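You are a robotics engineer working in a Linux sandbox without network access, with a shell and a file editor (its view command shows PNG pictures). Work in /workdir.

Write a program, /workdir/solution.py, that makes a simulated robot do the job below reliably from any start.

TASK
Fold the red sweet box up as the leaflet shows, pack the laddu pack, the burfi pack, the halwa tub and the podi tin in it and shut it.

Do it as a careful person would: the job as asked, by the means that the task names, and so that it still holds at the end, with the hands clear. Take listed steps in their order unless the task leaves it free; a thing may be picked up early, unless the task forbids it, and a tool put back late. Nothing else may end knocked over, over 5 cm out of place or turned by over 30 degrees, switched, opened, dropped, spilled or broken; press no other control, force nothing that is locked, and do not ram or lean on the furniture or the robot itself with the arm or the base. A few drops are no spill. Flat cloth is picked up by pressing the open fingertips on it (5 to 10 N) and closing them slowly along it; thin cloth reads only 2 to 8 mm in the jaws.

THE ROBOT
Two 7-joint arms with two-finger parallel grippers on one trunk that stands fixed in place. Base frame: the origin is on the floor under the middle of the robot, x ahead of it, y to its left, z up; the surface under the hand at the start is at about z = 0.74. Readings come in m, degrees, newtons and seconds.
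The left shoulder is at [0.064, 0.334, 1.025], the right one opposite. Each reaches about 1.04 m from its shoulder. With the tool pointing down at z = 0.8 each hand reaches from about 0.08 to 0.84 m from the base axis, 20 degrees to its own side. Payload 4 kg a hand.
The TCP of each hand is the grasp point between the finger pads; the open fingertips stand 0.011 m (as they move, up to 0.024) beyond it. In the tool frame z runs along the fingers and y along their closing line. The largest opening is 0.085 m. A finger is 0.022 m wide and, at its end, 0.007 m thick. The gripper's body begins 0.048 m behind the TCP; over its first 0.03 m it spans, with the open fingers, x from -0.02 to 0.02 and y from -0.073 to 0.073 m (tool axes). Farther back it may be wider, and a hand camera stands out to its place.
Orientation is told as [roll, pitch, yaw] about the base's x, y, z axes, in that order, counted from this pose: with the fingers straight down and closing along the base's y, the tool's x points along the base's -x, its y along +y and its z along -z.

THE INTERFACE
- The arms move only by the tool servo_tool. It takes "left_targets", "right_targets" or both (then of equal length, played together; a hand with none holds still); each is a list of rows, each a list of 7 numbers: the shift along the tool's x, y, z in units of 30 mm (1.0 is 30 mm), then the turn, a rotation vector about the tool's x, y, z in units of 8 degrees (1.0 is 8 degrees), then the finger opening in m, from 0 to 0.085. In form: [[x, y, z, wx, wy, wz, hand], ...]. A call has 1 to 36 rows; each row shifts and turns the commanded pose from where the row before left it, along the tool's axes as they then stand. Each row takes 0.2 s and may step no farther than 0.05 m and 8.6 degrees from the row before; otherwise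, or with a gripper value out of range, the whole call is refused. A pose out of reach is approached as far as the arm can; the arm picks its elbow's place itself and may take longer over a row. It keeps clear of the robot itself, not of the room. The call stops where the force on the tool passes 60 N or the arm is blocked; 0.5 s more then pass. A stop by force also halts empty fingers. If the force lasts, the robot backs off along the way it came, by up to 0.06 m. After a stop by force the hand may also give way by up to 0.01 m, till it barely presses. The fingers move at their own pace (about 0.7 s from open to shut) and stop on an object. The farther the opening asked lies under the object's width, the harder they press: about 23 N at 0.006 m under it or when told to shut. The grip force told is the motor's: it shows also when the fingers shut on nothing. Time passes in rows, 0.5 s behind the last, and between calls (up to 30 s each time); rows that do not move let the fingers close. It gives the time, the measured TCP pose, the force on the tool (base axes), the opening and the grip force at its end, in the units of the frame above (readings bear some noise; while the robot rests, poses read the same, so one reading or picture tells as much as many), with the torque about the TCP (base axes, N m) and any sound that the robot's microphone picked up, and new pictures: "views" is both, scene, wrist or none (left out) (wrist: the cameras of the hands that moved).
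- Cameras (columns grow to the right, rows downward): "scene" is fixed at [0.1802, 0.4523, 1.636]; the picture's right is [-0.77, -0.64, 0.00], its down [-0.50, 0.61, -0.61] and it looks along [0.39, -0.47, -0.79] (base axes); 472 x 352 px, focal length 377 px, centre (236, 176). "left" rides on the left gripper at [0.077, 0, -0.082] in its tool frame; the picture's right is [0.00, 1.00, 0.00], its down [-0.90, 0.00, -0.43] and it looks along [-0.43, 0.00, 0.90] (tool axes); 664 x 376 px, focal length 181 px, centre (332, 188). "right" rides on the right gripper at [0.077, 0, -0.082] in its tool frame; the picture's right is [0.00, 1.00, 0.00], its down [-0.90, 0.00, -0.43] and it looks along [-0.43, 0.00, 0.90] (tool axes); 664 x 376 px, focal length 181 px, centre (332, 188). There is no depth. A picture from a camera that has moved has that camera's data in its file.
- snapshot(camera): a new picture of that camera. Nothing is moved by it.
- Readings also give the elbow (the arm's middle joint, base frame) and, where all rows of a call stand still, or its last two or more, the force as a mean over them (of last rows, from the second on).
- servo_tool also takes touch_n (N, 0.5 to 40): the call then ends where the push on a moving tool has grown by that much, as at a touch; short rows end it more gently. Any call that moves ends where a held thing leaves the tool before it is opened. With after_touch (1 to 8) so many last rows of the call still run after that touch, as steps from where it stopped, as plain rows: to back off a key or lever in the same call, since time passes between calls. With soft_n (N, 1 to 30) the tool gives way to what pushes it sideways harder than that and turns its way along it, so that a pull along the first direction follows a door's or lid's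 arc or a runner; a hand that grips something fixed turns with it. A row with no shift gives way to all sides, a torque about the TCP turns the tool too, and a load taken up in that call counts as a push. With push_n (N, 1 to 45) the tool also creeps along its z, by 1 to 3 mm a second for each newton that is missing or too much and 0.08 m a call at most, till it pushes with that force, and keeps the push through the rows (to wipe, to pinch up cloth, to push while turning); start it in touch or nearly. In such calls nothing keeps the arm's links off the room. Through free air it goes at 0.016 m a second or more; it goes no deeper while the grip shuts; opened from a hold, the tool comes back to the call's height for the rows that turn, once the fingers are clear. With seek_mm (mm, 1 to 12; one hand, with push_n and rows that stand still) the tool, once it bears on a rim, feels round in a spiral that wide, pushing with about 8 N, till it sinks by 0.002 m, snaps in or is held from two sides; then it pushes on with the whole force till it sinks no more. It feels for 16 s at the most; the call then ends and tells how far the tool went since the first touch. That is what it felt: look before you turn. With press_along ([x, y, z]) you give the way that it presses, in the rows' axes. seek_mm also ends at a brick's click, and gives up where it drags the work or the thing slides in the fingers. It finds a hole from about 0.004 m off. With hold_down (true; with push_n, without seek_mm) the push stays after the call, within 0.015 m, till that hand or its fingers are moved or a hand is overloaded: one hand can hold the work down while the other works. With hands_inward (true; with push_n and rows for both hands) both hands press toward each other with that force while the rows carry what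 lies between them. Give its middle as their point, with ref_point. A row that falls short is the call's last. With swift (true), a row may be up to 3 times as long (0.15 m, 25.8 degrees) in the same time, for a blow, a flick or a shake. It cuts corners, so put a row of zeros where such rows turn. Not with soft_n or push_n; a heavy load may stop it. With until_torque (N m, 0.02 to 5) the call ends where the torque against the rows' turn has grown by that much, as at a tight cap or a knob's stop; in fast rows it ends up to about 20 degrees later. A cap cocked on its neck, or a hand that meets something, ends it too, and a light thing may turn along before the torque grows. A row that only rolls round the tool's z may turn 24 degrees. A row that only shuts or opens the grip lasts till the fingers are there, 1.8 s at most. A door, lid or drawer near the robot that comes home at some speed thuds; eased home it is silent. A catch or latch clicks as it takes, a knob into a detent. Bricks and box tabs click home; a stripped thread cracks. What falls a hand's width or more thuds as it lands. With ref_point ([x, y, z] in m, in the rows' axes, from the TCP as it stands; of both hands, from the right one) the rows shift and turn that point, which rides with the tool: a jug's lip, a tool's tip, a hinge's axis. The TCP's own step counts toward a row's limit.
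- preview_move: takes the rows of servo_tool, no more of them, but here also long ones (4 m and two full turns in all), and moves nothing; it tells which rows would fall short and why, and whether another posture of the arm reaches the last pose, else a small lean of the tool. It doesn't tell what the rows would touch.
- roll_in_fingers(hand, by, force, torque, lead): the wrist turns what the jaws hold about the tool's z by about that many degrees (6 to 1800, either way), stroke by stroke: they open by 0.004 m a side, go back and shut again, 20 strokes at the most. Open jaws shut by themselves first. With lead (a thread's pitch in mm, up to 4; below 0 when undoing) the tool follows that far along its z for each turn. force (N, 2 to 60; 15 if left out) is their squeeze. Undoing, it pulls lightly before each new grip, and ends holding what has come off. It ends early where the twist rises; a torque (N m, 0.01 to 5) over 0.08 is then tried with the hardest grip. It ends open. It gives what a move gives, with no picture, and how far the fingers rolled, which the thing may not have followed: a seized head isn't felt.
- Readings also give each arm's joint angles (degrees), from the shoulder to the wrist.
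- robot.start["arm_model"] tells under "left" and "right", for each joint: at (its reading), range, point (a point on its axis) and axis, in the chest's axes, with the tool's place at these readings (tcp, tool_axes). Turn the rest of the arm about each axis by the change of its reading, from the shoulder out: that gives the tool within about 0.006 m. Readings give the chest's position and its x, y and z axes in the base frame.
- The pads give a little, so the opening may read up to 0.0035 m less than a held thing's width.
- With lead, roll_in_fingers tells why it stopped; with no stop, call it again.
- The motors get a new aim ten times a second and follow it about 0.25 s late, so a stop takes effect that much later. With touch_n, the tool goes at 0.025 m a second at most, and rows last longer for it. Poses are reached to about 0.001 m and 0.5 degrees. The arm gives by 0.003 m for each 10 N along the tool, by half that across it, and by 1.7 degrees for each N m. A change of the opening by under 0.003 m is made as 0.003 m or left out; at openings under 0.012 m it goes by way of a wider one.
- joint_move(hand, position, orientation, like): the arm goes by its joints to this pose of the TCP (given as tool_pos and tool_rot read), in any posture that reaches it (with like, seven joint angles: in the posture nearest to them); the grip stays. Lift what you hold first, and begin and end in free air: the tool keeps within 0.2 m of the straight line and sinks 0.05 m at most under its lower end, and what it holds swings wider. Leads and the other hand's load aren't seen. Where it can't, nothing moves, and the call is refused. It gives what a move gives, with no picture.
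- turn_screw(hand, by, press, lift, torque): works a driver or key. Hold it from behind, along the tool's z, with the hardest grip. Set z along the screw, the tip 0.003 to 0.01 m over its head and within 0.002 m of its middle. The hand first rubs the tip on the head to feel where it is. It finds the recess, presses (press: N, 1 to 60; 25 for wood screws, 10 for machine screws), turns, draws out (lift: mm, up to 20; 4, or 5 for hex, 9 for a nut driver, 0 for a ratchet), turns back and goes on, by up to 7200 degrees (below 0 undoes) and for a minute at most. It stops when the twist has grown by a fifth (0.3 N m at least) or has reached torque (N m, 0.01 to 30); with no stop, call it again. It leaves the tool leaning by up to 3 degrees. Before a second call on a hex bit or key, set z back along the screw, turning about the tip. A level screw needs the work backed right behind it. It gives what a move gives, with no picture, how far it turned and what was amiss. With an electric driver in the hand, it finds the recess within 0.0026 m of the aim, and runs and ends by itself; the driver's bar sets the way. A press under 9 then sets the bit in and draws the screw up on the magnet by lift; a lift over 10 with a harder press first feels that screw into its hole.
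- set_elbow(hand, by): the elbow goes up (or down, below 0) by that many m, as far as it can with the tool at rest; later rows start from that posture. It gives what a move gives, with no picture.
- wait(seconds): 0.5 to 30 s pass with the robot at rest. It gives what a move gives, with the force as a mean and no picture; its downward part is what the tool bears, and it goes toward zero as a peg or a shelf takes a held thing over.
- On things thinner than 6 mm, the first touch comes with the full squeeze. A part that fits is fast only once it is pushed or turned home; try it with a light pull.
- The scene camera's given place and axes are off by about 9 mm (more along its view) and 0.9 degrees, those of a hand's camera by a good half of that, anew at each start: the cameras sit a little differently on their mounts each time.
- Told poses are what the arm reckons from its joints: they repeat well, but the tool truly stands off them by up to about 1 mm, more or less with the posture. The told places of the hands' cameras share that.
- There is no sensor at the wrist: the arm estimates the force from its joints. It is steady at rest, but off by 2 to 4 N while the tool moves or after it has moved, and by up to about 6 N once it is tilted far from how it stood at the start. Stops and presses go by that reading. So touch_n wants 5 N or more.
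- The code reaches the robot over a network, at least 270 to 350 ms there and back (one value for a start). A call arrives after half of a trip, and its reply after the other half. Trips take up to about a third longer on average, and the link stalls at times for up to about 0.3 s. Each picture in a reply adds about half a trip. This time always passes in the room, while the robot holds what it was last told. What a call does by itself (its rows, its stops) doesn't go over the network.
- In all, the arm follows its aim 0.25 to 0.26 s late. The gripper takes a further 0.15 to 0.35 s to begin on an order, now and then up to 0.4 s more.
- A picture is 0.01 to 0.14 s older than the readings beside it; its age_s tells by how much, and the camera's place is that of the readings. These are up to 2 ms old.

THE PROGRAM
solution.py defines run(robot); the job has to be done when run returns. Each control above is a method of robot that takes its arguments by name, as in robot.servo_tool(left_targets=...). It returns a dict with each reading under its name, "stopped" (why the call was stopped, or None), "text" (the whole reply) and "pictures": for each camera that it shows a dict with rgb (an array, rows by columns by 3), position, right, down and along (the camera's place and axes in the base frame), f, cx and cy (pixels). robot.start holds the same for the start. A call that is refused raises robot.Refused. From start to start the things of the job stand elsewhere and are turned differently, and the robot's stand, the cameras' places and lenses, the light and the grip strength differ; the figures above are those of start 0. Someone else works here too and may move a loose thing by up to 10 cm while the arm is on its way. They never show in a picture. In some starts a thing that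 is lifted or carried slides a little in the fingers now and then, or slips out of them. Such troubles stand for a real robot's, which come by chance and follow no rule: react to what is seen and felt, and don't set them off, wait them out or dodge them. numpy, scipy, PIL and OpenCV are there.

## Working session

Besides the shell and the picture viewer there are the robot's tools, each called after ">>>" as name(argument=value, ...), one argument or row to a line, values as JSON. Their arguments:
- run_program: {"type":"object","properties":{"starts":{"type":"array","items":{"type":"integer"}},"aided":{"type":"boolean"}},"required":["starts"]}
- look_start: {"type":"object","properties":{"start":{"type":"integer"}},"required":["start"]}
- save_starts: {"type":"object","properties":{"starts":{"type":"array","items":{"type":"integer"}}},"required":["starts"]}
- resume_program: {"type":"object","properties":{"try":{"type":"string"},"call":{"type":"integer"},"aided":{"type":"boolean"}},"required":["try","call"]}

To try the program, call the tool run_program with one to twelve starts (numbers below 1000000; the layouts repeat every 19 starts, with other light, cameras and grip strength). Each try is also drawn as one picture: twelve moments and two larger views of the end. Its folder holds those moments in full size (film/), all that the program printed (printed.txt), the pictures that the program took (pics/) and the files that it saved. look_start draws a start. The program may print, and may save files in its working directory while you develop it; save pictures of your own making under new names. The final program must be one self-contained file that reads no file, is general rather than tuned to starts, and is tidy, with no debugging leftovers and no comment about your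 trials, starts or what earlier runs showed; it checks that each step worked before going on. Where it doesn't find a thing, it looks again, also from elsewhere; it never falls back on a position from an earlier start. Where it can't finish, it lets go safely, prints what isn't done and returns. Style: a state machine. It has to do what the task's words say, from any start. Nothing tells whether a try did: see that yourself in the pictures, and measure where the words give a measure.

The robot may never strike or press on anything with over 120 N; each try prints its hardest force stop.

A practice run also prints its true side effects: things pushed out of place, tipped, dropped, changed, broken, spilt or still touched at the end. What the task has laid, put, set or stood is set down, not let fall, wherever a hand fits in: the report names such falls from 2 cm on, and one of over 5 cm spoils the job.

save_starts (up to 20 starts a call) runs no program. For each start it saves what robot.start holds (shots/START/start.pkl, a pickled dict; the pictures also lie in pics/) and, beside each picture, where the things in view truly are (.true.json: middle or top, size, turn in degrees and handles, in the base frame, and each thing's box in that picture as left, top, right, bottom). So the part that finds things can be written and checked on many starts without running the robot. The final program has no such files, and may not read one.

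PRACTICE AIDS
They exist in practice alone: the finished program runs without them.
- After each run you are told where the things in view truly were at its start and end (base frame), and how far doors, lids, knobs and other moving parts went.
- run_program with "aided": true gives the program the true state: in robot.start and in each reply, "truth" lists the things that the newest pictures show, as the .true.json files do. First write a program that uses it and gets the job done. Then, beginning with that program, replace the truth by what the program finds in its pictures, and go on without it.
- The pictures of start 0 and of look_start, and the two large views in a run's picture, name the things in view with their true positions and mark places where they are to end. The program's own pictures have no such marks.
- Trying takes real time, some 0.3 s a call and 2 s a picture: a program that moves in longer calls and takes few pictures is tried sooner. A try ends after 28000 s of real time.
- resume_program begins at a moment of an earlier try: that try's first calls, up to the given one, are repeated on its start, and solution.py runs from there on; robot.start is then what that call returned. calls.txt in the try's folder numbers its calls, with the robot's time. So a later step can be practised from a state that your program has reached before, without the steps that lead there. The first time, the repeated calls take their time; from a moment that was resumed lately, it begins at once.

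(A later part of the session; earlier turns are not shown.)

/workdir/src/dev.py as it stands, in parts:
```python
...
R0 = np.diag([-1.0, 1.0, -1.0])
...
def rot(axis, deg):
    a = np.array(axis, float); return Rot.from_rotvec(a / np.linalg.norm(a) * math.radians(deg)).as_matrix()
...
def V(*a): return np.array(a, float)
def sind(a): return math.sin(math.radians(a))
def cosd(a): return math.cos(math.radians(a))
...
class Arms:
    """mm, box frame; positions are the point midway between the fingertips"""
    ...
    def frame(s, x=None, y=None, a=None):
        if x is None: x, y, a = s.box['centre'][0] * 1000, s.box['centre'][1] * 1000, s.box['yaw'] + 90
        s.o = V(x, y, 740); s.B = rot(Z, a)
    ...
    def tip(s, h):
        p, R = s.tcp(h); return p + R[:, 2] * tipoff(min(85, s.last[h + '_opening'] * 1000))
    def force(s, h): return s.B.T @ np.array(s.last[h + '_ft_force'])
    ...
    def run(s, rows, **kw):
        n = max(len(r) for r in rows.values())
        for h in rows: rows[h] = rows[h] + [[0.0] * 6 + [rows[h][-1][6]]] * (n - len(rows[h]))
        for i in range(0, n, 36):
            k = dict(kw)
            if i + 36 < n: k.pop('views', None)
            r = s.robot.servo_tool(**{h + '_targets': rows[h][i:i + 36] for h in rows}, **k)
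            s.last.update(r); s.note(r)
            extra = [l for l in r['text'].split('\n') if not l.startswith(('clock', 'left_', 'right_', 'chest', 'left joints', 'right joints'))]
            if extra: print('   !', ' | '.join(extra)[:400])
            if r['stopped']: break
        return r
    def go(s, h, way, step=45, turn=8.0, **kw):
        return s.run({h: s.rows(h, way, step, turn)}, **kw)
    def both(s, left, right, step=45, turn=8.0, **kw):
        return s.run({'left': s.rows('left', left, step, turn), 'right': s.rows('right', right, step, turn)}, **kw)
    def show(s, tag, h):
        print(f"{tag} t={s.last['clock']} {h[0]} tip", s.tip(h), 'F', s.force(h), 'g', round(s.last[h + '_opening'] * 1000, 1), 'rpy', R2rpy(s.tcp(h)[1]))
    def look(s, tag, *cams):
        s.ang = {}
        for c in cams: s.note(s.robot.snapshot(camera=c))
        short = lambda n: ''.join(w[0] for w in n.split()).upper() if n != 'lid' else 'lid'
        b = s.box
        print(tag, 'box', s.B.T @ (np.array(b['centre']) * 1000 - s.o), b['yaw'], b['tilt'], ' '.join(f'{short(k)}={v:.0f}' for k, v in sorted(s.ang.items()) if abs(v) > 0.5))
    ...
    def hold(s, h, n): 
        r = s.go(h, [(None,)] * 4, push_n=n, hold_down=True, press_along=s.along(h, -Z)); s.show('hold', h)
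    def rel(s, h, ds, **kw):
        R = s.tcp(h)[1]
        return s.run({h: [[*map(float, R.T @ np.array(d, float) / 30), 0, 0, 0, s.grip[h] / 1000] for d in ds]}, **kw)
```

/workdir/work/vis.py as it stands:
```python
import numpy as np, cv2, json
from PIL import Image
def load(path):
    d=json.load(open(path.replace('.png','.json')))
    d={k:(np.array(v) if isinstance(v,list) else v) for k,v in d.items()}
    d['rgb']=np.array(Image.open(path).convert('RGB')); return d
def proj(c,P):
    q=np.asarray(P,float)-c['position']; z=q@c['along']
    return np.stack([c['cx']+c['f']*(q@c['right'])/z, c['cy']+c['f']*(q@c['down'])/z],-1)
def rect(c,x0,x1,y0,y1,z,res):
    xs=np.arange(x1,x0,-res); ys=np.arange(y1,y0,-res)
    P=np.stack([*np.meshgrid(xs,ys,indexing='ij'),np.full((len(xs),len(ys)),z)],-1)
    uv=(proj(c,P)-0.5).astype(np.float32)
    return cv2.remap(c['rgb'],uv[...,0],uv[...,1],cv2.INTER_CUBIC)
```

>>> run_program(
  starts=[2],
  aided=true,
)

```text
start 2: the program ran to its end; ended at 73 s after 51 calls; force stops 0; side effects: sweet box is still touched; sweet box back is still touched; picture: runs/006_start2/film.png
truly, at the start (base frame, m): red sweet box middle [0.377, 0.075, 0.741], turned -94.0 degrees; laddu pack middle [0.416, -0.222, 0.758], turned -52.0 degrees; red sweet box inside top [0.381, 0.075, 0.743], turned -94.0 degrees; burfi pack middle [0.397, -0.344, 0.758], turned -52.0 degrees; halwa tub middle [0.47, -0.29, 0.758], turned -52.0 degrees; podi tin middle [0.343, -0.275, 0.758], turned -52.0 degrees; red sweet box right outer wall middle [0.369, -0.051, 0.741], turned to -0.0 degrees (shut 90.0, open 0.0); red sweet box right wall top middle [0.367, -0.081, 0.741], turned to 0.0 degrees (shut 90.0, open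 0.0); red sweet box right back ear middle [0.454, -0.051, 0.741], turned to 0.0 degrees (shut 90.0, open 0.0); red sweet box right front ear middle [0.284, -0.04, 0.741], turned to -0.0 degrees (shut 90.0, open 0.0); red sweet box back wall middle [0.463, 0.07, 0.741], turned to -0.0 degrees (shut 90.0, open 0.0); red sweet box right inner wall middle [0.365, -0.112, 0.741], turned to 0.0 degrees (shut 90.0, open 0.0); red sweet box front wall middle [0.291, 0.081, 0.741], turned to 0.0 degrees (shut 90.0, open 0.0); draining board middle [0.406, -0.283, 0.744], turned -52.0 degrees; red sweet box right lid wing middle [0.543, -0.043, 0.741], turned to 0.0 degrees (shut 90.0, open 0.0); red sweet box lid middle [0.548, 0.064, 0.741], turned to -0.0 degrees (shut 90.0, open 0.0)
truly, at the end (base frame, m): red sweet box middle [0.38, 0.077, 0.741], turned -94.0 degrees; laddu pack middle [0.416, -0.222, 0.758], turned -52.0 degrees; red sweet box inside top [0.384, 0.076, 0.743], turned -94.0 degrees; burfi pack middle [0.397, -0.344, 0.758], turned -52.0 degrees; podi tin middle [0.343, -0.275, 0.758], turned -52.0 degrees; red sweet box front wall middle [0.294, 0.083, 0.742], turned to 0.2 degrees (shut 90.0, open 0.0); red sweet box back wall middle [0.466, 0.071, 0.741], turned to -0.0 degrees (shut 90.0, open 0.0); red sweet box right outer wall middle [0.371, -0.049, 0.742], turned to 0.1 degrees (shut 90.0, open 0.0); red sweet box right front ear middle [0.286, -0.038, 0.742], turned to 0.0 degrees (shut 90.0, open 0.0); red sweet box right back ear middle [0.456, -0.05, 0.742], turned to 0.0 degrees (shut 90.0, open 0.0); red sweet box left outer wall middle [0.389, 0.202, 0.742], turned to 0.0 degrees (shut 90.0, open 0.0); red sweet box left front ear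 middle [0.303, 0.203, 0.742], turned to 0.0 degrees (shut 90.0, open 0.0); red sweet box left back ear middle [0.473, 0.191, 0.742], turned to 0.0 degrees (shut 90.0, open 0.0); red sweet box lid middle [0.551, 0.065, 0.741], turned to 0.0 degrees (shut 90.0, open 0.0); red sweet box right wall top middle [0.369, -0.08, 0.742], turned to -0.0 degrees (shut 90.0, open 0.0); red sweet box left wall top middle [0.391, 0.233, 0.742], turned to -0.0 degrees (shut 90.0, open 0.0)
truly, parts that move: red sweet box right outer wall turns from 90 (shut) to 0 (open) degrees: -0 at the start, -0 to 0.1 on the way, 0.1 at the end; red sweet box right wall top turns from 90 (shut) to 0 (open) degrees: 0 at the start, 0 to 0 on the way, -0 at the end; red sweet box right back ear turns from 90 (shut) to 0 (open) degrees: 0 at the start, 0 to 0 on the way, 0 at the end; red sweet box right front ear turns from 90 (shut) to 0 (open) degrees: -0 at the start, -0 to -0 on the way, 0 at the end; red sweet box back wall turns from 90 (shut) to 0 (open) degrees: -0 at the start, -0 to -0 on the way, -0 at the end; red sweet box right inner wall turns from 90 (shut) to 0 (open) degrees: 0 at the start, 0 to 0 on the way, 0 at the end; red sweet box front wall turns from 90 (shut) to 0 (open) degrees: 0 at the start, 0 to 9 on the way, 0.2 at the end; red sweet box right lid wing turns from 90 (shut) to 0 (open) degrees: 0 at the start, 0 to 0 on the way, 0 at the end
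 ] -94.0 0 
   ! stopped in row 1 (left hand): the force on the tool changed by as much as was asked; the commanded pose now lies on the row's line, as far along as the tool got
table t=22.8 l tip [-134.8   -0.5    0.2] F [1.6 0.5 3.3] g 50.4 rpy [ 0.   0.3 -0.3]
edge t=25.6 l tip [-123.5    0.8    0.2] F [-10.4  -0.4   6.7] g 50.4 rpy [-0.1  0.6 -0.2]
up t=27.7 l tip [-122.1    1.5    8.7] F [-7.8 -0.9 -1.8] g 50.0 rpy [-0.   0.7 -0.4]
b box [2.9 2.2 1. ] -94.0 0 FW=9
   released box [2.9 2.2 1. ] -94.0 0 
   ! stopped in row 1 (left hand): the force on the tool changed by as much as was asked; the commanded pose now lies on the row's line, as far along as the tool got
table t=33.8 l tip [-135.2   -0.1   -0. ] F [-3.   1.1  4.9] g 50.4 rpy [0.  0.  0.2]
edge t=36.6 l tip [-122.7    0.2    0.2] F [-4.4  2.5  4.6] g 50.4 rpy [0.  0.  0.1]
up t=38.6 l tip [-121.1   -0.2   11.4] F [-0.5  1.  -1.1] g 50.4 rpy [-0.1  0.   0.1]
c box [2.9 2.2 1. ] -94.0 0 FW=1
   released box [2.9 2.2 1. ] -94.0 0 FW=1
   ! stopped in row 1 (left hand): the force on the tool changed by as much as was asked; the commanded pose now lies on the row's line, as far along as the tool got
table t=44.8 l tip [-134.6   -0.6    1.9] F [-2.1  1.2  3.4] g 50.4 rpy [0.  8.1 0.1]
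edge t=47.7 l tip [-122.9   -0.3    1.7] F [-5.3  0.9  3.3] g 50.4 rpy [0.  8.2 0. ]
up t=49.7 l tip [-119.5   -0.    12.3] F [-1.3  0.8 -1. ] g 50.4 rpy [0.  8.  0.1]
d box [2.9 2.2 1. ] -94.0 0 
   released box [2.9 2.2 1. ] -94.0 0 
   ! stopped in row 1 (left hand): the force on the tool changed by as much as was asked; the commanded pose now lies on the row's line, as far along as the tool got
table t=56.0 l tip [-135.1   -0.2    0.7] F [0.2 1.3 2.9] g 50.4 rpy [ 0.  -3.1 -0.2]
edge t=58.8 l tip [-122.5   -0.2    0.7] F [-5.5 -0.7  4.7] g 50.4 rpy [ 0.  -2.7 -0.2]
up t=60.9 l tip [-119.4   -0.3   12. ] F [-1.5  0.2  0.2] g 50.4 rpy [-0.  -3.  -0.2]
e box [2.9 2.2 1. ] -94.0 0 FW=1
   released box [2.9 2.2 1. ] -94.0 0 FW=1
   ! stopped in row 1 (left hand): the force on the tool changed by as much as was asked; the commanded pose now lies on the row's line, as far along as the tool got
table t=67.0 l tip [-135.    -1.    -0.1] F [1.6 1.4 3.5] g 50.4 rpy [-0.1  0.   0.2]
edge t=69.8 l tip [-122.5   -0.2    0.2] F [-4.9  1.3  3.7] g 50.4 rpy [-0.   0.1  0. ]
up t=71.3 l tip [-122.1   -0.2    8. ] F [-6.  -0.2 -3.1] g 50.4 rpy [ 0.1  0.4 -0.1]
f box [2.9 2.2 1. ] -94.0 0 FW=7
   released box [2.9 2.2 1. ] -94.0 0
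```

```bash
cd /workdir/src && cat > t2.py <<'EOF'
def run(robot):
    A = Arms(robot); A.frame()
    Rr = rot(X, 35) @ rot(Z, 90) @ R0      # wrist leaning to the right
    A.both([([-135, 0, 20], R0, 50)], [([40, 0, 200], Rr, 40), ([40, 0, 20], Rr)])
    A.go('right', [([40, 0, -5],)], touch_n=6)
    A.hold('right', 30)
    Rl = R0
    hu = -59
    for top in (25, 45, 65):
        A.go('left', [([-135, 0, 20], Rl), ([-135, 0, 8], Rl)])
        A.go('left', [([-135, 0, -5], Rl)], touch_n=5)
        A.rel('left', [(0, 0, -0.5), (0, 0, 0), (0, 0, 0)])
        pre = 8
        d = hu - 55 - 11 + pre - A.tip('left')[0]
        A.rel('left', [(d / 6, 0, 0)] * 6 + [(0, 0, 0)] * 2); A.show('edge', 'left')
        Rc = 55 - pre
        pts = [V(-Rc * cosd(a), 0, Rc * sind(a)) for a in range(0, top + 1, 5)]
        A.rel('left', list(np.diff(pts, axis=0)) + [(0, 0, 0)] * 2); A.show('up', 'left')
        A.look(str(top), 'left')
        A.rel('left', [(-10, 0, 0)] * 2 + [(-20, 0, 0)])
        A.look('   released', 'left')
        hu = -59 + (A.B.T @ (np.array(A.box['centre']) * 1000 - A.o))[0]
        if A.ang['front wall'] > 15: break
    else: return
    for a in (60, 75, 90, 105, 120, 135):
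        A.go('left', [([-135, 0, 10],)], step=20)
        z = 10 if a <= 90 else 30
        u = hu - z / math.tan(math.radians(a)) - 11 - 1.5
        A.go('left', [([-100, 0, 10],), ([-75, 0, 10],), ([u, 0, z],)] if a > 90 else [([u, 0, z],)], step=10); A.show(f'push{a}', 'left')
        A.look('pushed', 'left')
        A.go('left', [([-130, 0, 30],)], step=20)
        A.look('released', 'left')
    robot.wait(seconds=20); A.look('later', 'left')
EOF
cat dev.py t2.py > ../solution.py; sed -i "s/if extra: print('   !', ' | '.join(extra)\[:400\])/extra = [l for l in extra if 'changed by as much as was asked' not in l]\n            if extra: print('   !', ' | '.join(extra)[:400])/" dev.py; cat dev.py t2.py > ../solution.py
```

```text
(no output)
```

>>> run_program(
  starts=[2],
  aided=true,
)

```text
start 2: the program ran to its end; ended at 105 s after 59 calls; force stops 0; side effects: sweet box is still touched; picture: runs/007_start2/film.png
truly, at the start (base frame, m): red sweet box middle [0.377, 0.075, 0.741], turned -94.0 degrees; laddu pack middle [0.416, -0.222, 0.758], turned -52.0 degrees; red sweet box inside top [0.381, 0.075, 0.743], turned -94.0 degrees; burfi pack middle [0.397, -0.344, 0.758], turned -52.0 degrees; halwa tub middle [0.47, -0.29, 0.758], turned -52.0 degrees; podi tin middle [0.343, -0.275, 0.758], turned -52.0 degrees; red sweet box right outer wall middle [0.369, -0.051, 0.741], turned to -0.0 degrees (shut 90.0, open 0.0); red sweet box right wall top middle [0.367, -0.081, 0.741], turned to 0.0 degrees (shut 90.0, open 0.0); red sweet box right back ear middle [0.454, -0.051, 0.741], turned to 0.0 degrees (shut 90.0, open 0.0); red sweet box right front ear middle [0.284, -0.04, 0.741], turned to -0.0 degrees (shut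 90.0, open 0.0); red sweet box back wall middle [0.463, 0.07, 0.741], turned to -0.0 degrees (shut 90.0, open 0.0); red sweet box right inner wall middle [0.365, -0.112, 0.741], turned to 0.0 degrees (shut 90.0, open 0.0); red sweet box front wall middle [0.291, 0.081, 0.741], turned to 0.0 degrees (shut 90.0, open 0.0); draining board middle [0.406, -0.283, 0.744], turned -52.0 degrees; red sweet box right lid wing middle [0.543, -0.043, 0.741], turned to 0.0 degrees (shut 90.0, open 0.0); red sweet box lid middle [0.548, 0.064, 0.741], turned to -0.0 degrees (shut 90.0, open 0.0)
truly, at the end (base frame, m): red sweet box middle [0.393, 0.078, 0.741], turned -95.0 degrees; laddu pack middle [0.416, -0.222, 0.758], turned -52.0 degrees; red sweet box inside top [0.397, 0.078, 0.743], turned -95.0 degrees; burfi pack middle [0.397, -0.344, 0.758], turned -52.0 degrees; halwa tub middle [0.47, -0.29, 0.758], turned -52.0 degrees; podi tin middle [0.343, -0.275, 0.758], turned -52.0 degrees; red sweet box back wall middle [0.48, 0.071, 0.742], turned to 0.0 degrees (shut 90.0, open 0.0); red sweet box front wall middle [0.324, 0.084, 0.766], turned to 66.0 degrees (shut 90.0, open 0.0); red sweet box right outer wall middle [0.383, -0.048, 0.742], turned to 0.2 degrees (shut 90.0, open 0.0); red sweet box right back ear middle [0.469, -0.049, 0.742], turned to 0.2 degrees (shut 90.0, open 0.0); red sweet box right front ear middle [0.314, -0.037, 0.765], turned to 0.0 degrees (shut 90.0, open 0.0); red sweet box lid middle [0.564, 0.064, 0.742], turned to -0.0 degrees (shut 90.0, open 0.0); red sweet box left outer wall middle [0.404, 0.204, 0.742], turned to 0.3 degrees (shut 90.0, open 0.0); red sweet box left back ear middle [0.488, 0.192, 0.742], turned to 0.1 degrees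 (shut 90.0, open 0.0); red sweet box right wall top middle [0.381, -0.078, 0.742], turned to -0.0 degrees (shut 90.0, open 0.0); red sweet box left front ear middle [0.334, 0.204, 0.765], turned to 0.0 degrees (shut 90.0, open 0.0)
truly, parts that move: red sweet box right outer wall turns from 90 (shut) to 0 (open) degrees: -0 at the start, -0 to 0.2 on the way, 0.2 at the end; red sweet box right wall top turns from 90 (shut) to 0 (open) degrees: 0 at the start, 0 to 0 on the way, -0 at the end; red sweet box right back ear turns from 90 (shut) to 0 (open) degrees: 0 at the start, 0 to 0.2 on the way, 0.2 at the end; red sweet box right front ear turns from 90 (shut) to 0 (open) degrees: -0 at the start, -0 to -0 on the way, 0 at the end; red sweet box back wall turns from 90 (shut) to 0 (open) degrees: -0 at the start, -0 to 1.5 on the way, 0 at the end; red sweet box right inner wall turns from 90 (shut) to 0 (open) degrees: 0 at the start, 0 to 0 on the way, 0 at the end; red sweet box front wall turns from 90 (shut) to 0 (open) degrees: 0 at the start, 0 to 128.1 on the way, 66 at the end; red sweet box right lid wing turns from 90 (shut) to 0 (open) degrees: 0 at the start, 0 to 0 on the way, 0 at the end
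hold t=7.8 r tip [41.4  0.6  8.7] F [-2.9 -6.1 31.9] g 42.5 rpy [ -0.2 -35.8  90.3]
edge t=14.4 l tip [-124.1    0.3    0.6] F [-12.9   0.5   4.7] g 50.8 rpy [0.1 0.7 0. ]
up t=16.7 l tip [-113.1    0.    19.6] F [-0.8  0.6 -0.6] g 50.4 rpy [0.  0.  0.2]
25 box [3.9 1.3 1. ] -94.0 0 
   released box [3.9 1.3 1. ] -94.0 0 
edge t=25.7 l tip [-119.4    0.3    0.3] F [-14.2   0.1   6.8] g 50.8 rpy [ 0.1  0.6 -0.2]
up t=28.7 l tip [-99.   -0.7  33.2] F [-1.3  1.1  0.7] g 50.4 rpy [-0.1  0.   0.2]
45 box [7.8 2.6 1. ] -94.0 0 
   released box [7.8 2.6 1. ] -94.0 0 
edge t=37.8 l tip [-116.7   -0.6    0.4] F [-15.8  -1.2   7. ] g 50.8 rpy [-0.   0.7 -0.4]
up t=42.1 l tip [-89.7   0.6  47. ] F [-16.1   1.3  15.3] g 51.1 rpy [ 0.3  0.8 -0.9]
65 box [10.8  3.8  1. ] -95.0 0 FW=57
   ! stopped in row 3 (left hand): the held thing left the tool; the commanded pose is now the measured one
   released box [10.8  3.8  1. ] -95.0 0 FW=28
push60 t=48.0 l tip [-69.2   0.2  15.8] F [-10.3   3.4  14.6] g 50.4 rpy [-0.1 -0.3 -0.5]
pushed box [16.8  3.2  1. ] -95.0 0 FW=75
released box [16.8  3.2  1. ] -95.0 0 FW=37
push75 t=54.0 l tip [-64.6  -0.8  17. ] F [-8.   2.3 17.9] g 50.4 rpy [-0.1 -0.4 -0.5]
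pushed box [16.7  4.2  1. ] -95.0 0 FW=80
released box [16.7  4.2  1. ] -95.0 0 FW=40
push90 t=60.1 l tip [-61.4   0.2  17.3] F [-6.8  3.2 19.8] g 50.4 rpy [-0.1 -0.5 -0.5]
pushed box [16.7  4.2  1. ] -95.0 0 FW=84
released box [16.7  4.2  1. ] -95.0 0 FW=43
push105 t=66.6 l tip [-55.3   0.2  28.6] F [-5.1  2.1 -1.9] g 49.7 rpy [ 0.1  0.4 -0.5]
pushed box [16.7  4.2  2. ] -95.0 0 FW=90
released box [16.7  4.2  1. ] -95.0 0 FW=47
push120 t=73.5 l tip [-49.3   1.2  27.1] F [-10.4   1.1  -2.5] g 49.7 rpy [ 0.2  1.  -0.7]
pushed box [16.7  4.2  3. ] -95.0 1 BW=1 FW=104
released box [16.7  4.2  1. ] -95.0 0 FW=53
push135 t=80.7 l tip [-34.7   0.9  28.6] F [-7.1 -0.3  0.9] g 50.0 rpy [ 0.   0.6 -0.5]
pushed box [16.7  4.2  2. ] -95.0 0 FW=128
released box [16.7  4.2  1. ] -95.0 0 FW=66
later box [15.8  4.1  1. ] -95.0 0 FW=66
```

```bash
cd /workdir/src && cat > t3.py <<'EOF'
def run(robot):
    A = Arms(robot); A.frame(); A.grip = {'left': 50, 'right': 40}
    A.show('s', 'left'); A.show('s', 'right')
    Rl = rot(X, -20) @ rot(Z, 90) @ R0
    A.go('left', [([-130, 30, 45], rot(X, -20) @ R0, 0)], step=20)
    A.go('left', [([-70, 30, 45],), ([-35, 30, 42],)], step=10); A.show('p', 'left'); A.look('', 'left')
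    for z in (30, 22, 16, 12, 9, 6):
        A.go('left', [([-30, 30, z],), (None,), (None,)], step=5); A.show('p', 'left'); A.look('', 'left')
    A.go('left', [([-35, 30, 42],), ([-70, 30, 50],), ([-130, 30, 50],)], step=15)
    A.look('released', 'left', 'scene')
    A.go('left', [([-130, 30, 150], R0, 85)], views='both')
EOF
cat dev.py t3.py > ../solution.py
```

```text
(no output)
```

>>> resume_program(
  try="007_start2",
  call=59,
  aided=true,
)

```text
start 2: the program ran to its end; ended at 129 s after 19 calls; force stops 1, the hardest at 69 N; side effects: sweet box is still touched; picture: runs/008_start2/film.png
truly, at the start (base frame, m): red sweet box middle [0.377, 0.075, 0.741], turned -94.0 degrees; laddu pack middle [0.416, -0.222, 0.758], turned -52.0 degrees; red sweet box inside top [0.381, 0.075, 0.743], turned -94.0 degrees; burfi pack middle [0.397, -0.344, 0.758], turned -52.0 degrees; halwa tub middle [0.47, -0.29, 0.758], turned -52.0 degrees; podi tin middle [0.343, -0.275, 0.758], turned -52.0 degrees; red sweet box right outer wall middle [0.369, -0.051, 0.741], turned to -0.0 degrees (shut 90.0, open 0.0); red sweet box right wall top middle [0.367, -0.081, 0.741], turned to 0.0 degrees (shut 90.0, open 0.0); red sweet box right back ear middle [0.454, -0.051, 0.741], turned to 0.0 degrees (shut 90.0, open 0.0); red sweet box right front ear middle [0.284, -0.04, 0.741], turned to -0.0 degrees (shut 90.0, open 0.0); red sweet box back wall middle [0.463, 0.07, 0.741], turned to -0.0 degrees (shut 90.0, open 0.0); red sweet box right inner wall middle [0.365, -0.112, 0.741], turned to 0.0 degrees (shut 90.0, open 0.0); red sweet box front wall middle [0.291, 0.081, 0.741], turned to 0.0 degrees (shut 90.0, open 0.0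); draining board middle [0.406, -0.283, 0.744], turned -52.0 degrees; red sweet box right lid wing middle [0.543, -0.043, 0.741], turned to 0.0 degrees (shut 90.0, open 0.0); red sweet box lid middle [0.548, 0.064, 0.741], turned to -0.0 degrees (shut 90.0, open 0.0)
truly, at the end (base frame, m): red sweet box middle [0.396, 0.079, 0.741], turned -95.0 degrees; laddu pack middle [0.416, -0.222, 0.758], turned -52.0 degrees; red sweet box inside top [0.4, 0.078, 0.743], turned -95.0 degrees; burfi pack middle [0.397, -0.344, 0.758], turned -52.0 degrees; halwa tub middle [0.47, -0.29, 0.758], turned -52.0 degrees; podi tin middle [0.343, -0.275, 0.758], turned -52.0 degrees; red sweet box back wall middle [0.482, 0.071, 0.742], turned to 0.0 degrees (shut 90.0, open 0.0); red sweet box front wall middle [0.34, 0.084, 0.769], turned to 96.0 degrees (shut 90.0, open 0.0); red sweet box right outer wall middle [0.385, -0.047, 0.742], turned to 0.0 degrees (shut 90.0, open 0.0); red sweet box right back ear middle [0.47, -0.049, 0.742], turned to 0.2 degrees (shut 90.0, open 0.0); red sweet box lid middle [0.567, 0.064, 0.742], turned to 0.0 degrees (shut 90.0, open 0.0); red sweet box right front ear middle [0.312, -0.028, 0.769], turned to -43.7 degrees (shut 90.0, open 0.0); red sweet box left outer wall middle [0.407, 0.204, 0.742], turned to 0.0 degrees (shut 90.0, open 0.0); red sweet box right wall top middle [0.382, -0.077, 0.742], turned to -0.0 degrees (shut 90.0, open 0.0); red sweet box left back ear middle [0.491, 0.192, 0.742], turned to 0.1 degrees (shut 90.0, open 0.0); red sweet box left front ear middle [0.332, 0.199, 0.769], turned to -43.7 degrees (shut 90.0, open 0.0)
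truly, parts that move: red sweet box right outer wall turns from 90 (shut) to 0 (open) degrees: -0 at the start, -0 to 0.2 on the way, 0 at the end; red sweet box right wall top turns from 90 (shut) to 0 (open) degrees: 0 at the start, 0 to 0 on the way, -0 at the end; red sweet box right back ear turns from 90 (shut) to 0 (open) degrees: 0 at the start, 0 to 0.2 on the way, 0.2 at the end; red sweet box right front ear turns from 90 (shut) to 0 (open) degrees: -0 at the start, -78.9 to -0 on the way, -43.7 at the end; red sweet box back wall turns from 90 (shut) to 0 (open) degrees: -0 at the start, -0 to 1.5 on the way, 0 at the end; red sweet box right inner wall turns from 90 (shut) to 0 (open) degrees: 0 at the start, 0 to 0 on the way, 0 at the end; red sweet box front wall turns from 90 (shut) to 0 (open) degrees: 0 at the start, 0 to 162.2 on the way, 96 at the end; red sweet box right lid wing turns from 90 (shut) to 0 (open) degrees: 0 at the start, 0 to 0 on the way, 0 at the end
s t=105.0 l tip [-142.7   -8.    30. ] F [ 1.1 -0.4 -0.5] g 50.0 rpy [-0.2  0.1  0.9]
s t=105.0 r tip [33.9 -0.4  8.2] F [ 5.6 -2.3 30.1] g 43.2 rpy [ -2.4 -36.3  92.2]
p t=110.0 l tip [-38.1  30.1  41.6] F [-6.2  0.7  1.3] g 0.0 rpy [-19.9   0.3  -0.1]
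 box [0. 0. 1.] -95.0 0 FW=131
p t=112.4 l tip [-29.8  30.2  33.3] F [-6.5  1.5  8.3] g 0.0 rpy [-20.    0.   -0.1]
 box [0. 0. 1.] -95.0 0 FW=144 LFE=-20 RFE=-20
p t=114.7 l tip [-24.3  30.2  24.6] F [ 1.4  1.9 12.6] g 0.0 rpy [-20.1  -0.8   0.2]
 box [0. 0. 1.] -95.0 0 FW=156 LFE=-62 RFE=-62
p t=117.0 l tip [-25.6  29.2  18.9] F [ 6.5  2.7 18. ] g 0.0 rpy [-20.3  -1.5   0.4]
 box [0. 0. 1.] -95.0 0 FW=160 LFE=-76 RFE=-76
p t=119.1 l tip [-25.4  29.1  17.4] F [ 8.1  2.4 30.9] g 0.0 rpy [-20.5  -2.4   0.4]
 box [0. 0. 1.] -95.0 0 FW=162 LFE=-79 RFE=-79
p t=121.2 l tip [-25.3  29.2  16.6] F [10.4  2.1 46.9] g 0.0 rpy [-20.9  -3.5   0.5]
 box [0. 0. 1.] -95.0 0 FW=162 LFE=-79 RFE=-79
   ! stops so far: 1, the hardest at 69 N | stopped in row 4 (left hand): the force on the tool passed its limit at 69 N (the readings are from after the stop); the commanded pose is now the measured one
p t=123.0 l tip [-24.1  30.5  19.2] F [-1.1  4.6 11. ] g 0.0 rpy [-21.2  -4.9   0.5]
 box [2.9 1.3 1. ] -95.0 0 FW=159 LFE=-74 RFE=-74
   ! left hand out of reach, approached as far as the arm can: row 9 (row 9: joint 4 at its end (1 is at the shoulder); short by 0.014 m and 0.0 degrees) | stops so far: 1, the hardest at 69 N
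released box [2.9 1.3 1. ] -95.0 0 FW=96 LFE=-44 RFE=-44
   ! stops so far: 1, the hardest at 69 N
```

```bash
cd /workdir/src && cat > t3.py <<'EOF'
def run(robot):
    A = Arms(robot); A.frame(); A.grip = {'left': 50, 'right': 40}
    A.go('left', [([-120, 30, 45], rot(X, -20) @ R0, 0)], step=20)
    for w in (0, 0, 3, 10, 30, 60):
        A.go('left', [([-70, 30, 45],), ([-35, 30, 42],)], step=15); A.show('p', 'left')
        if w:
            for i in range(max(1, w // 30)): robot.wait(seconds=min(w, 30))
        A.look(f'hold {w}', 'left')
        A.go('left', [([-115, 30, 45],)], step=25)
        A.look('   released', 'left')
    robot.wait(seconds=30); robot.wait(seconds=30); A.look('later', 'left')
EOF
cat dev.py t3.py > ../solution.py
```

```text
(no output)
```

>>> resume_program(
  try="007_start2",
  call=59,
  aided=true,
)

```text
start 2: the program ran to its end; ended at 304 s after 33 calls; force stops 0; side effects: sweet box is still touched; picture: runs/009_start2/film.png
truly, at the start (base frame, m): red sweet box middle [0.377, 0.075, 0.741], turned -94.0 degrees; laddu pack middle [0.416, -0.222, 0.758], turned -52.0 degrees; red sweet box inside top [0.381, 0.075, 0.743], turned -94.0 degrees; burfi pack middle [0.397, -0.344, 0.758], turned -52.0 degrees; halwa tub middle [0.47, -0.29, 0.758], turned -52.0 degrees; podi tin middle [0.343, -0.275, 0.758], turned -52.0 degrees; red sweet box right outer wall middle [0.369, -0.051, 0.741], turned to -0.0 degrees (shut 90.0, open 0.0); red sweet box right wall top middle [0.367, -0.081, 0.741], turned to 0.0 degrees (shut 90.0, open 0.0); red sweet box right back ear middle [0.454, -0.051, 0.741], turned to 0.0 degrees (shut 90.0, open 0.0); red sweet box right front ear middle [0.284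, -0.04, 0.741], turned to -0.0 degrees (shut 90.0, open 0.0); red sweet box back wall middle [0.463, 0.07, 0.741], turned to -0.0 degrees (shut 90.0, open 0.0); red sweet box right inner wall middle [0.365, -0.112, 0.741], turned to 0.0 degrees (shut 90.0, open 0.0); red sweet box front wall middle [0.291, 0.081, 0.741], turned to 0.0 degrees (shut 90.0, open 0.0); draining board middle [0.406, -0.283, 0.744], turned -52.0 degrees; red sweet box right lid wing middle [0.543, -0.043, 0.741], turned to 0.0 degrees (shut 90.0, open 0.0); red sweet box lid middle [0.548, 0.064, 0.741], turned to -0.0 degrees (shut 90.0, open 0.0)
truly, at the end (base frame, m): red sweet box middle [0.393, 0.079, 0.741], turned -95.0 degrees; laddu pack middle [0.416, -0.222, 0.758], turned -52.0 degrees; red sweet box inside top [0.397, 0.078, 0.743], turned -95.0 degrees; burfi pack middle [0.397, -0.344, 0.758], turned -52.0 degrees; halwa tub middle [0.47, -0.29, 0.758], turned -52.0 degrees; podi tin middle [0.343, -0.275, 0.758], turned -52.0 degrees; red sweet box back wall middle [0.479, 0.071, 0.741], turned to 0.0 degrees (shut 90.0, open 0.0); red sweet box front wall middle [0.329, 0.084, 0.768], turned to 78.9 degrees (shut 90.0, open 0.0); red sweet box left front ear middle [0.339, 0.205, 0.767], turned to -0.1 degrees (shut 90.0, open 0.0); red sweet box right outer wall middle [0.382, -0.047, 0.742], turned to 0.1 degrees (shut 90.0, open 0.0); red sweet box right back ear middle [0.467, -0.049, 0.742], turned to 0.1 degrees (shut 90.0, open 0.0); red sweet box lid middle [0.564, 0.064, 0.741], turned to -0.0 degrees (shut 90.0, open 0.0); red sweet box right front ear middle [0.319, -0.036, 0.767], turned to -0.1 degrees (shut 90.0, open 0.0); red sweet box left outer wall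 middle [0.403, 0.204, 0.742], turned to 0.1 degrees (shut 90.0, open 0.0); red sweet box left back ear middle [0.488, 0.192, 0.742], turned to 0.1 degrees (shut 90.0, open 0.0); red sweet box right wall top middle [0.379, -0.077, 0.742], turned to -0.0 degrees (shut 90.0, open 0.0)
truly, parts that move: red sweet box right outer wall turns from 90 (shut) to 0 (open) degrees: -0 at the start, -0 to 0.2 on the way, 0.1 at the end; red sweet box right wall top turns from 90 (shut) to 0 (open) degrees: 0 at the start, 0 to 0 on the way, -0 at the end; red sweet box right back ear turns from 90 (shut) to 0 (open) degrees: 0 at the start, 0 to 0.2 on the way, 0.1 at the end; red sweet box right front ear turns from 90 (shut) to 0 (open) degrees: -0 at the start, -0.1 to -0 on the way, -0.1 at the end; red sweet box back wall turns from 90 (shut) to 0 (open) degrees: -0 at the start, -0 to -0 on the way, 0 at the end; red sweet box right inner wall turns from 90 (shut) to 0 (open) degrees: 0 at the start, 0 to 0 on the way, 0 at the end; red sweet box front wall turns from 90 (shut) to 0 (open) degrees: 0 at the start, 0 to 132.8 on the way, 78.9 at the end; red sweet box right lid wing turns from 90 (shut) to 0 (open) degrees: 0 at the start, 0 to 0 on the way, 0 at the end
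p t=109.5 l tip [-37.5  30.3  42.6] F [-6.6  1.6  1.6] g 0.0 rpy [-20.    0.4  -0.4]
hold 0 box [0. 0. 2.] -95.0 0 FW=130
   released box [0. 0. 1.] -95.0 0 FW=71
p t=114.0 l tip [-38.8  30.8  40.9] F [-5.4 -0.2  1.1] g 0.0 rpy [-20.    0.5  -0.4]
hold 0 box [0. 0. 2.] -95.0 0 FW=131
   released box [0. 0. 1.] -95.0 0 FW=73
p t=118.6 l tip [-38.8  30.3  40.9] F [-7.2  0.2  1.5] g 0.0 rpy [-19.9   0.5  -0.3]
hold 3 box [0. 0. 1.] -95.0 0 FW=131
   released box [0. 0. 1.] -95.0 0 FW=77
p t=127.1 l tip [-37.8  30.1  41.7] F [-5.9  0.5  1.9] g 0.0 rpy [-20.    0.3  -0.3]
hold 10 box [0. 0. 1.] -95.0 0 FW=131
   released box [0. 0. 1.] -95.0 0 FW=78
p t=142.6 l tip [-37.6  30.5  41.3] F [-7.2  0.9 -0.5] g 0.0 rpy [-19.9   0.4  -0.3]
hold 30 box [0. 0. 1.] -95.0 0 FW=132
   released box [0. 0. 1.] -95.0 0 FW=79
p t=178.0 l tip [-37.2  30.9  41. ] F [-6.6  2.6  2.7] g 0.0 rpy [-19.9   0.4  -0.2]
hold 60 box [-0.1  1.   1. ] -95.0 0 FW=133
   released box [-0.1  1.   1. ] -95.0 0 FW=79
later box [-0.1  1.   1. ] -95.0 0 FW=79
```

```bash
cd /workdir
cd work && python3 -c "
from vis import *
tiles=[]
for s in range(19):
    acc=None
    for cam in ['right','left']:
        c=load(f'../shots/{s}/pics/000_{cam}.png')
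        im=rect(c,0.05,0.85,-0.5,0.7,0.74,0.003)
        if acc is None: acc=im
        else:
            m=(im.max(2)>70)
            acc[m]=im[m]
    for x in np.arange(0.1,0.85,0.1):
        r=int((0.85-x)/0.003); acc[r,::4]=255
    for y in np.arange(-0.4,0.7,0.2):
        r=int((0.7-y)/0.003); acc[::4,r]=255 if abs(y)>0.01 else (0,255,255)
    cv2.putText(acc,str(s),(5,20),0,0.7,(255,255,0),2)
    tiles.append(acc)
tiles.append(np.zeros_like(acc))
M=np.vstack([np.hstack(tiles[i*4:i*4+4]) for i in range(5)])
Image.fromarray(M).save('maps.png'); print(M.shape)
"
```

```text
(1335, 1600, 3)
```

View /workdir/work/maps.png

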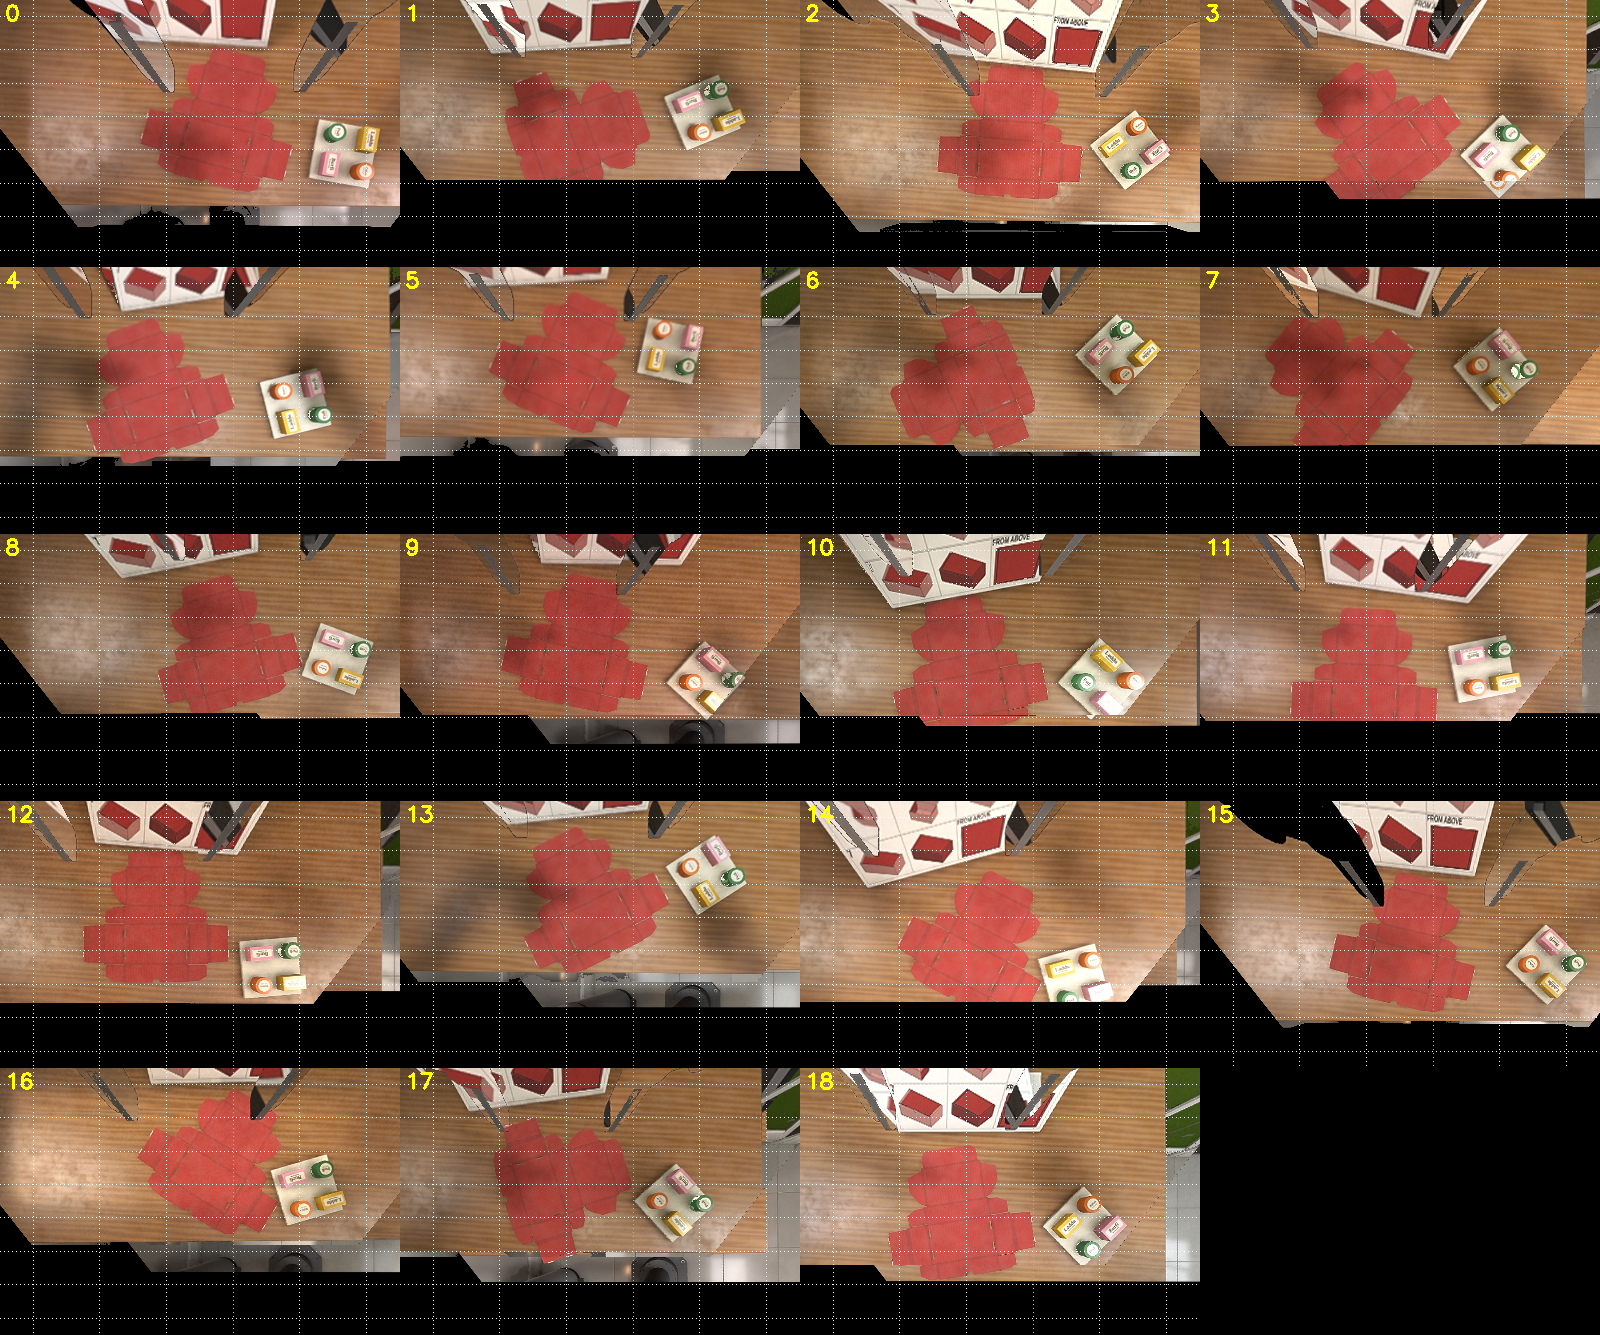

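```bash
cd /workdir
cd /workdir/src && cat > t2.py <<'EOF'
def run(robot):
    A = Arms(robot); A.frame()
    Rr = rot(X, 25) @ rot(Z, 90) @ R0      # wrist leaning to the right
    A.both([([-135, 0, 20], R0, 50)], [([10, 0, 200], Rr, 60), ([10, 0, 20], Rr)])
    A.go('right', [([10, 0, -5],)], touch_n=6)
    A.hold('right', 40)
    Rl = R0
    A.go('left', [([-131, 0, 8], Rl)])
    A.go('left', [([-131, 0, -5], Rl)], touch_n=5); A.show('table', 'left')
    A.rel('left', [(12, 0, 0)], touch_n=5); A.rel('left', [(0, 0, 0)] * 3); A.show('touch', 'left')
    A.rel('left', [(2, 0, 0)] * 2 + [(0, 0, 0)] * 2); A.show('edge', 'left')
    Rc = 51
    pts = [V(-Rc * cosd(a), 0, Rc * sind(a)) for a in range(0, 40, 3)]
    for d in np.diff(pts, axis=0):
        A.rel('left', [d, (0, 0, 0), (0, 0, 0)], views='wrist')
        p = A.tip('left'); b = A.B.T @ (np.array(A.box['centre']) * 1000 - A.o)
        print('tip', p, 'F', A.force('left'), 'FW', A.ang['front wall'], 'edge z %.1f' % (55 * sind(A.ang['front wall'])), 'box', b, 'R', A.tip('right'), A.force('right'))
        if p[2] - 55 * sind(A.ang['front wall']) > 5: break
EOF
cat dev.py t2.py > ../solution.py
```

```text
(no output)
```

>>> run_program(
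  starts=[2],
  aided=true,
)

```text
start 2: the program ran to its end; ended at 23 s after 13 calls; force stops 0; side effects: sweet box is still touched; picture: runs/010_start2/film.png
truly, at the start (base frame, m): red sweet box middle [0.377, 0.075, 0.741], turned -94.0 degrees; laddu pack middle [0.416, -0.222, 0.758], turned -52.0 degrees; red sweet box inside top [0.381, 0.075, 0.743], turned -94.0 degrees; burfi pack middle [0.397, -0.344, 0.758], turned -52.0 degrees; halwa tub middle [0.47, -0.29, 0.758], turned -52.0 degrees; podi tin middle [0.343, -0.275, 0.758], turned -52.0 degrees; red sweet box right outer wall middle [0.369, -0.051, 0.741], turned to -0.0 degrees (shut 90.0, open 0.0); red sweet box right wall top middle [0.367, -0.081, 0.741], turned to 0.0 degrees (shut 90.0, open 0.0); red sweet box right back ear middle [0.454, -0.051, 0.741], turned to 0.0 degrees (shut 90.0, open 0.0); red sweet box right front ear middle [0.284, -0.04, 0.741], turned to -0.0 degrees (shut 90.0, open 0.0); red sweet box back wall middle [0.463, 0.07, 0.741], turned to -0.0 degrees (shut 90.0, open 0.0); red sweet box right inner wall middle [0.365, -0.112, 0.741], turned to 0.0 degrees (shut 90.0, open 0.0); red sweet box front wall middle [0.291, 0.081, 0.741], turned to 0.0 degrees (shut 90.0, open 0.0); draining board middle [0.406, -0.283, 0.744], turned -52.0 degrees; red sweet box right lid wing middle [0.543, -0.043, 0.741], turned to 0.0 degrees (shut 90.0, open 0.0); red sweet box lid middle [0.548, 0.064, 0.741], turned to -0.0 degrees (shut 90.0, open 0.0)
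truly, at the end (base frame, m): red sweet box middle [0.377, 0.076, 0.741], turned -94.0 degrees; laddu pack middle [0.416, -0.222, 0.758], turned -52.0 degrees; red sweet box inside top [0.381, 0.075, 0.743], turned -94.0 degrees; burfi pack middle [0.397, -0.344, 0.758], turned -52.0 degrees; halwa tub middle [0.47, -0.29, 0.758], turned -52.0 degrees; podi tin middle [0.343, -0.275, 0.758], turned -52.0 degrees; red sweet box front wall middle [0.291, 0.081, 0.741], turned to 0.0 degrees (shut 90.0, open 0.0); red sweet box back wall middle [0.464, 0.07, 0.741], turned to 0.0 degrees (shut 90.0, open 0.0); red sweet box right outer wall middle [0.369, -0.05, 0.742], turned to 0.0 degrees (shut 90.0, open 0.0); red sweet box right front ear middle [0.284, -0.04, 0.742], turned to 0.0 degrees (shut 90.0, open 0.0); red sweet box left front ear middle [0.3, 0.202, 0.742], turned to 0.0 degrees (shut 90.0, open 0.0); red sweet box left outer wall middle [0.385, 0.201, 0.741], turned to 0.0 degrees (shut 90.0, open 0.0); red sweet box right back ear middle [0.455, -0.05, 0.742], turned to 0.0 degrees (shut 90.0, open 0.0); red sweet box left back ear middle [0.47, 0.191, 0.742], turned to 0.0 degrees (shut 90.0, open 0.0); red sweet box right wall top middle [0.367, -0.081, 0.742], turned to -0.0 degrees (shut 90.0, open 0.0); red sweet box lid middle [0.548, 0.065, 0.741], turned to -0.0 degrees (shut 90.0, open 0.0)
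truly, parts that move: red sweet box right outer wall turns from 90 (shut) to 0 (open) degrees: -0 at the start, -0 to -0 on the way, 0 at the end; red sweet box right wall top turns from 90 (shut) to 0 (open) degrees: 0 at the start, 0 to 0 on the way, -0 at the end; red sweet box right back ear turns from 90 (shut) to 0 (open) degrees: 0 at the start, 0 to 0 on the way, 0 at the end; red sweet box right front ear turns from 90 (shut) to 0 (open) degrees: -0 at the start, -0 to -0 on the way, 0 at the end; red sweet box back wall turns from 90 (shut) to 0 (open) degrees: -0 at the start, -0 to -0 on the way, 0 at the end; red sweet box right inner wall turns from 90 (shut) to 0 (open) degrees: 0 at the start, 0 to 0 on the way, 0 at the end; red sweet box front wall turns from 90 (shut) to 0 (open) degrees: 0 at the start, 0 to 7.6 on the way, 0 at the end; red sweet box right lid wing turns from 90 (shut) to 0 (open) degrees: 0 at the start, 0 to 0 on the way, 0 at the end
hold t=7.3 r tip [11.1  0.6  6.5] F [-2.4 -5.4 37.1] g 68.8 rpy [ -0.3 -25.5  90.3]
table t=9.9 l tip [-131.6   -0.5    0.3] F [-0.1  2.1  1.6] g 50.4 rpy [ 0.  -0.1  0.1]
touch t=12.8 l tip [-125.2   -0.     0.2] F [-1.5  1.4  2.7] g 50.4 rpy [ 0.  -0.1  0.1]
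edge t=14.4 l tip [-125.1    0.6    0.3] F [-7.3 -0.3  2. ] g 50.0 rpy [0.  0.3 0.2]
tip [-125.1    0.5    1.4] F [-7.4  0.6 -0.7] FW 1.4 edge z 1.3 box [-0.1  1.   1. ] R [11.1  0.8  6.4] [-3.1 -4.7 39.4]
tip [-124.9    0.3    4.2] F [-7.   1.2 -2.2] FW 4.1 edge z 3.9 box [-0.1  1.   1. ] R [11.1  0.8  6.4] [-3.2 -4.7 39.4]
tip [-124.7    0.6    6.4] F [-6.2  1.1 -2.5] FW 6.3 edge z 6.0 box [-0.1  1.   1. ] R [11.1  0.9  6.4] [-3.2 -4.7 39.4]
tip [-124.5    1.2    8.3] F [-5.5  0.9 -3.3] FW 7.6 edge z 7.3 box [-0.1  1.   1. ] R [11.1  0.9  6.4] [-3.2 -4.8 39.4]
tip [-119.4   -0.1   12.7] F [0.3 1.2 0.4] FW 0.0 edge z 0.0 box [-0.1  1.   1. ] R [11.2  0.9  6.3] [-3.2 -4.5 39.1]
```

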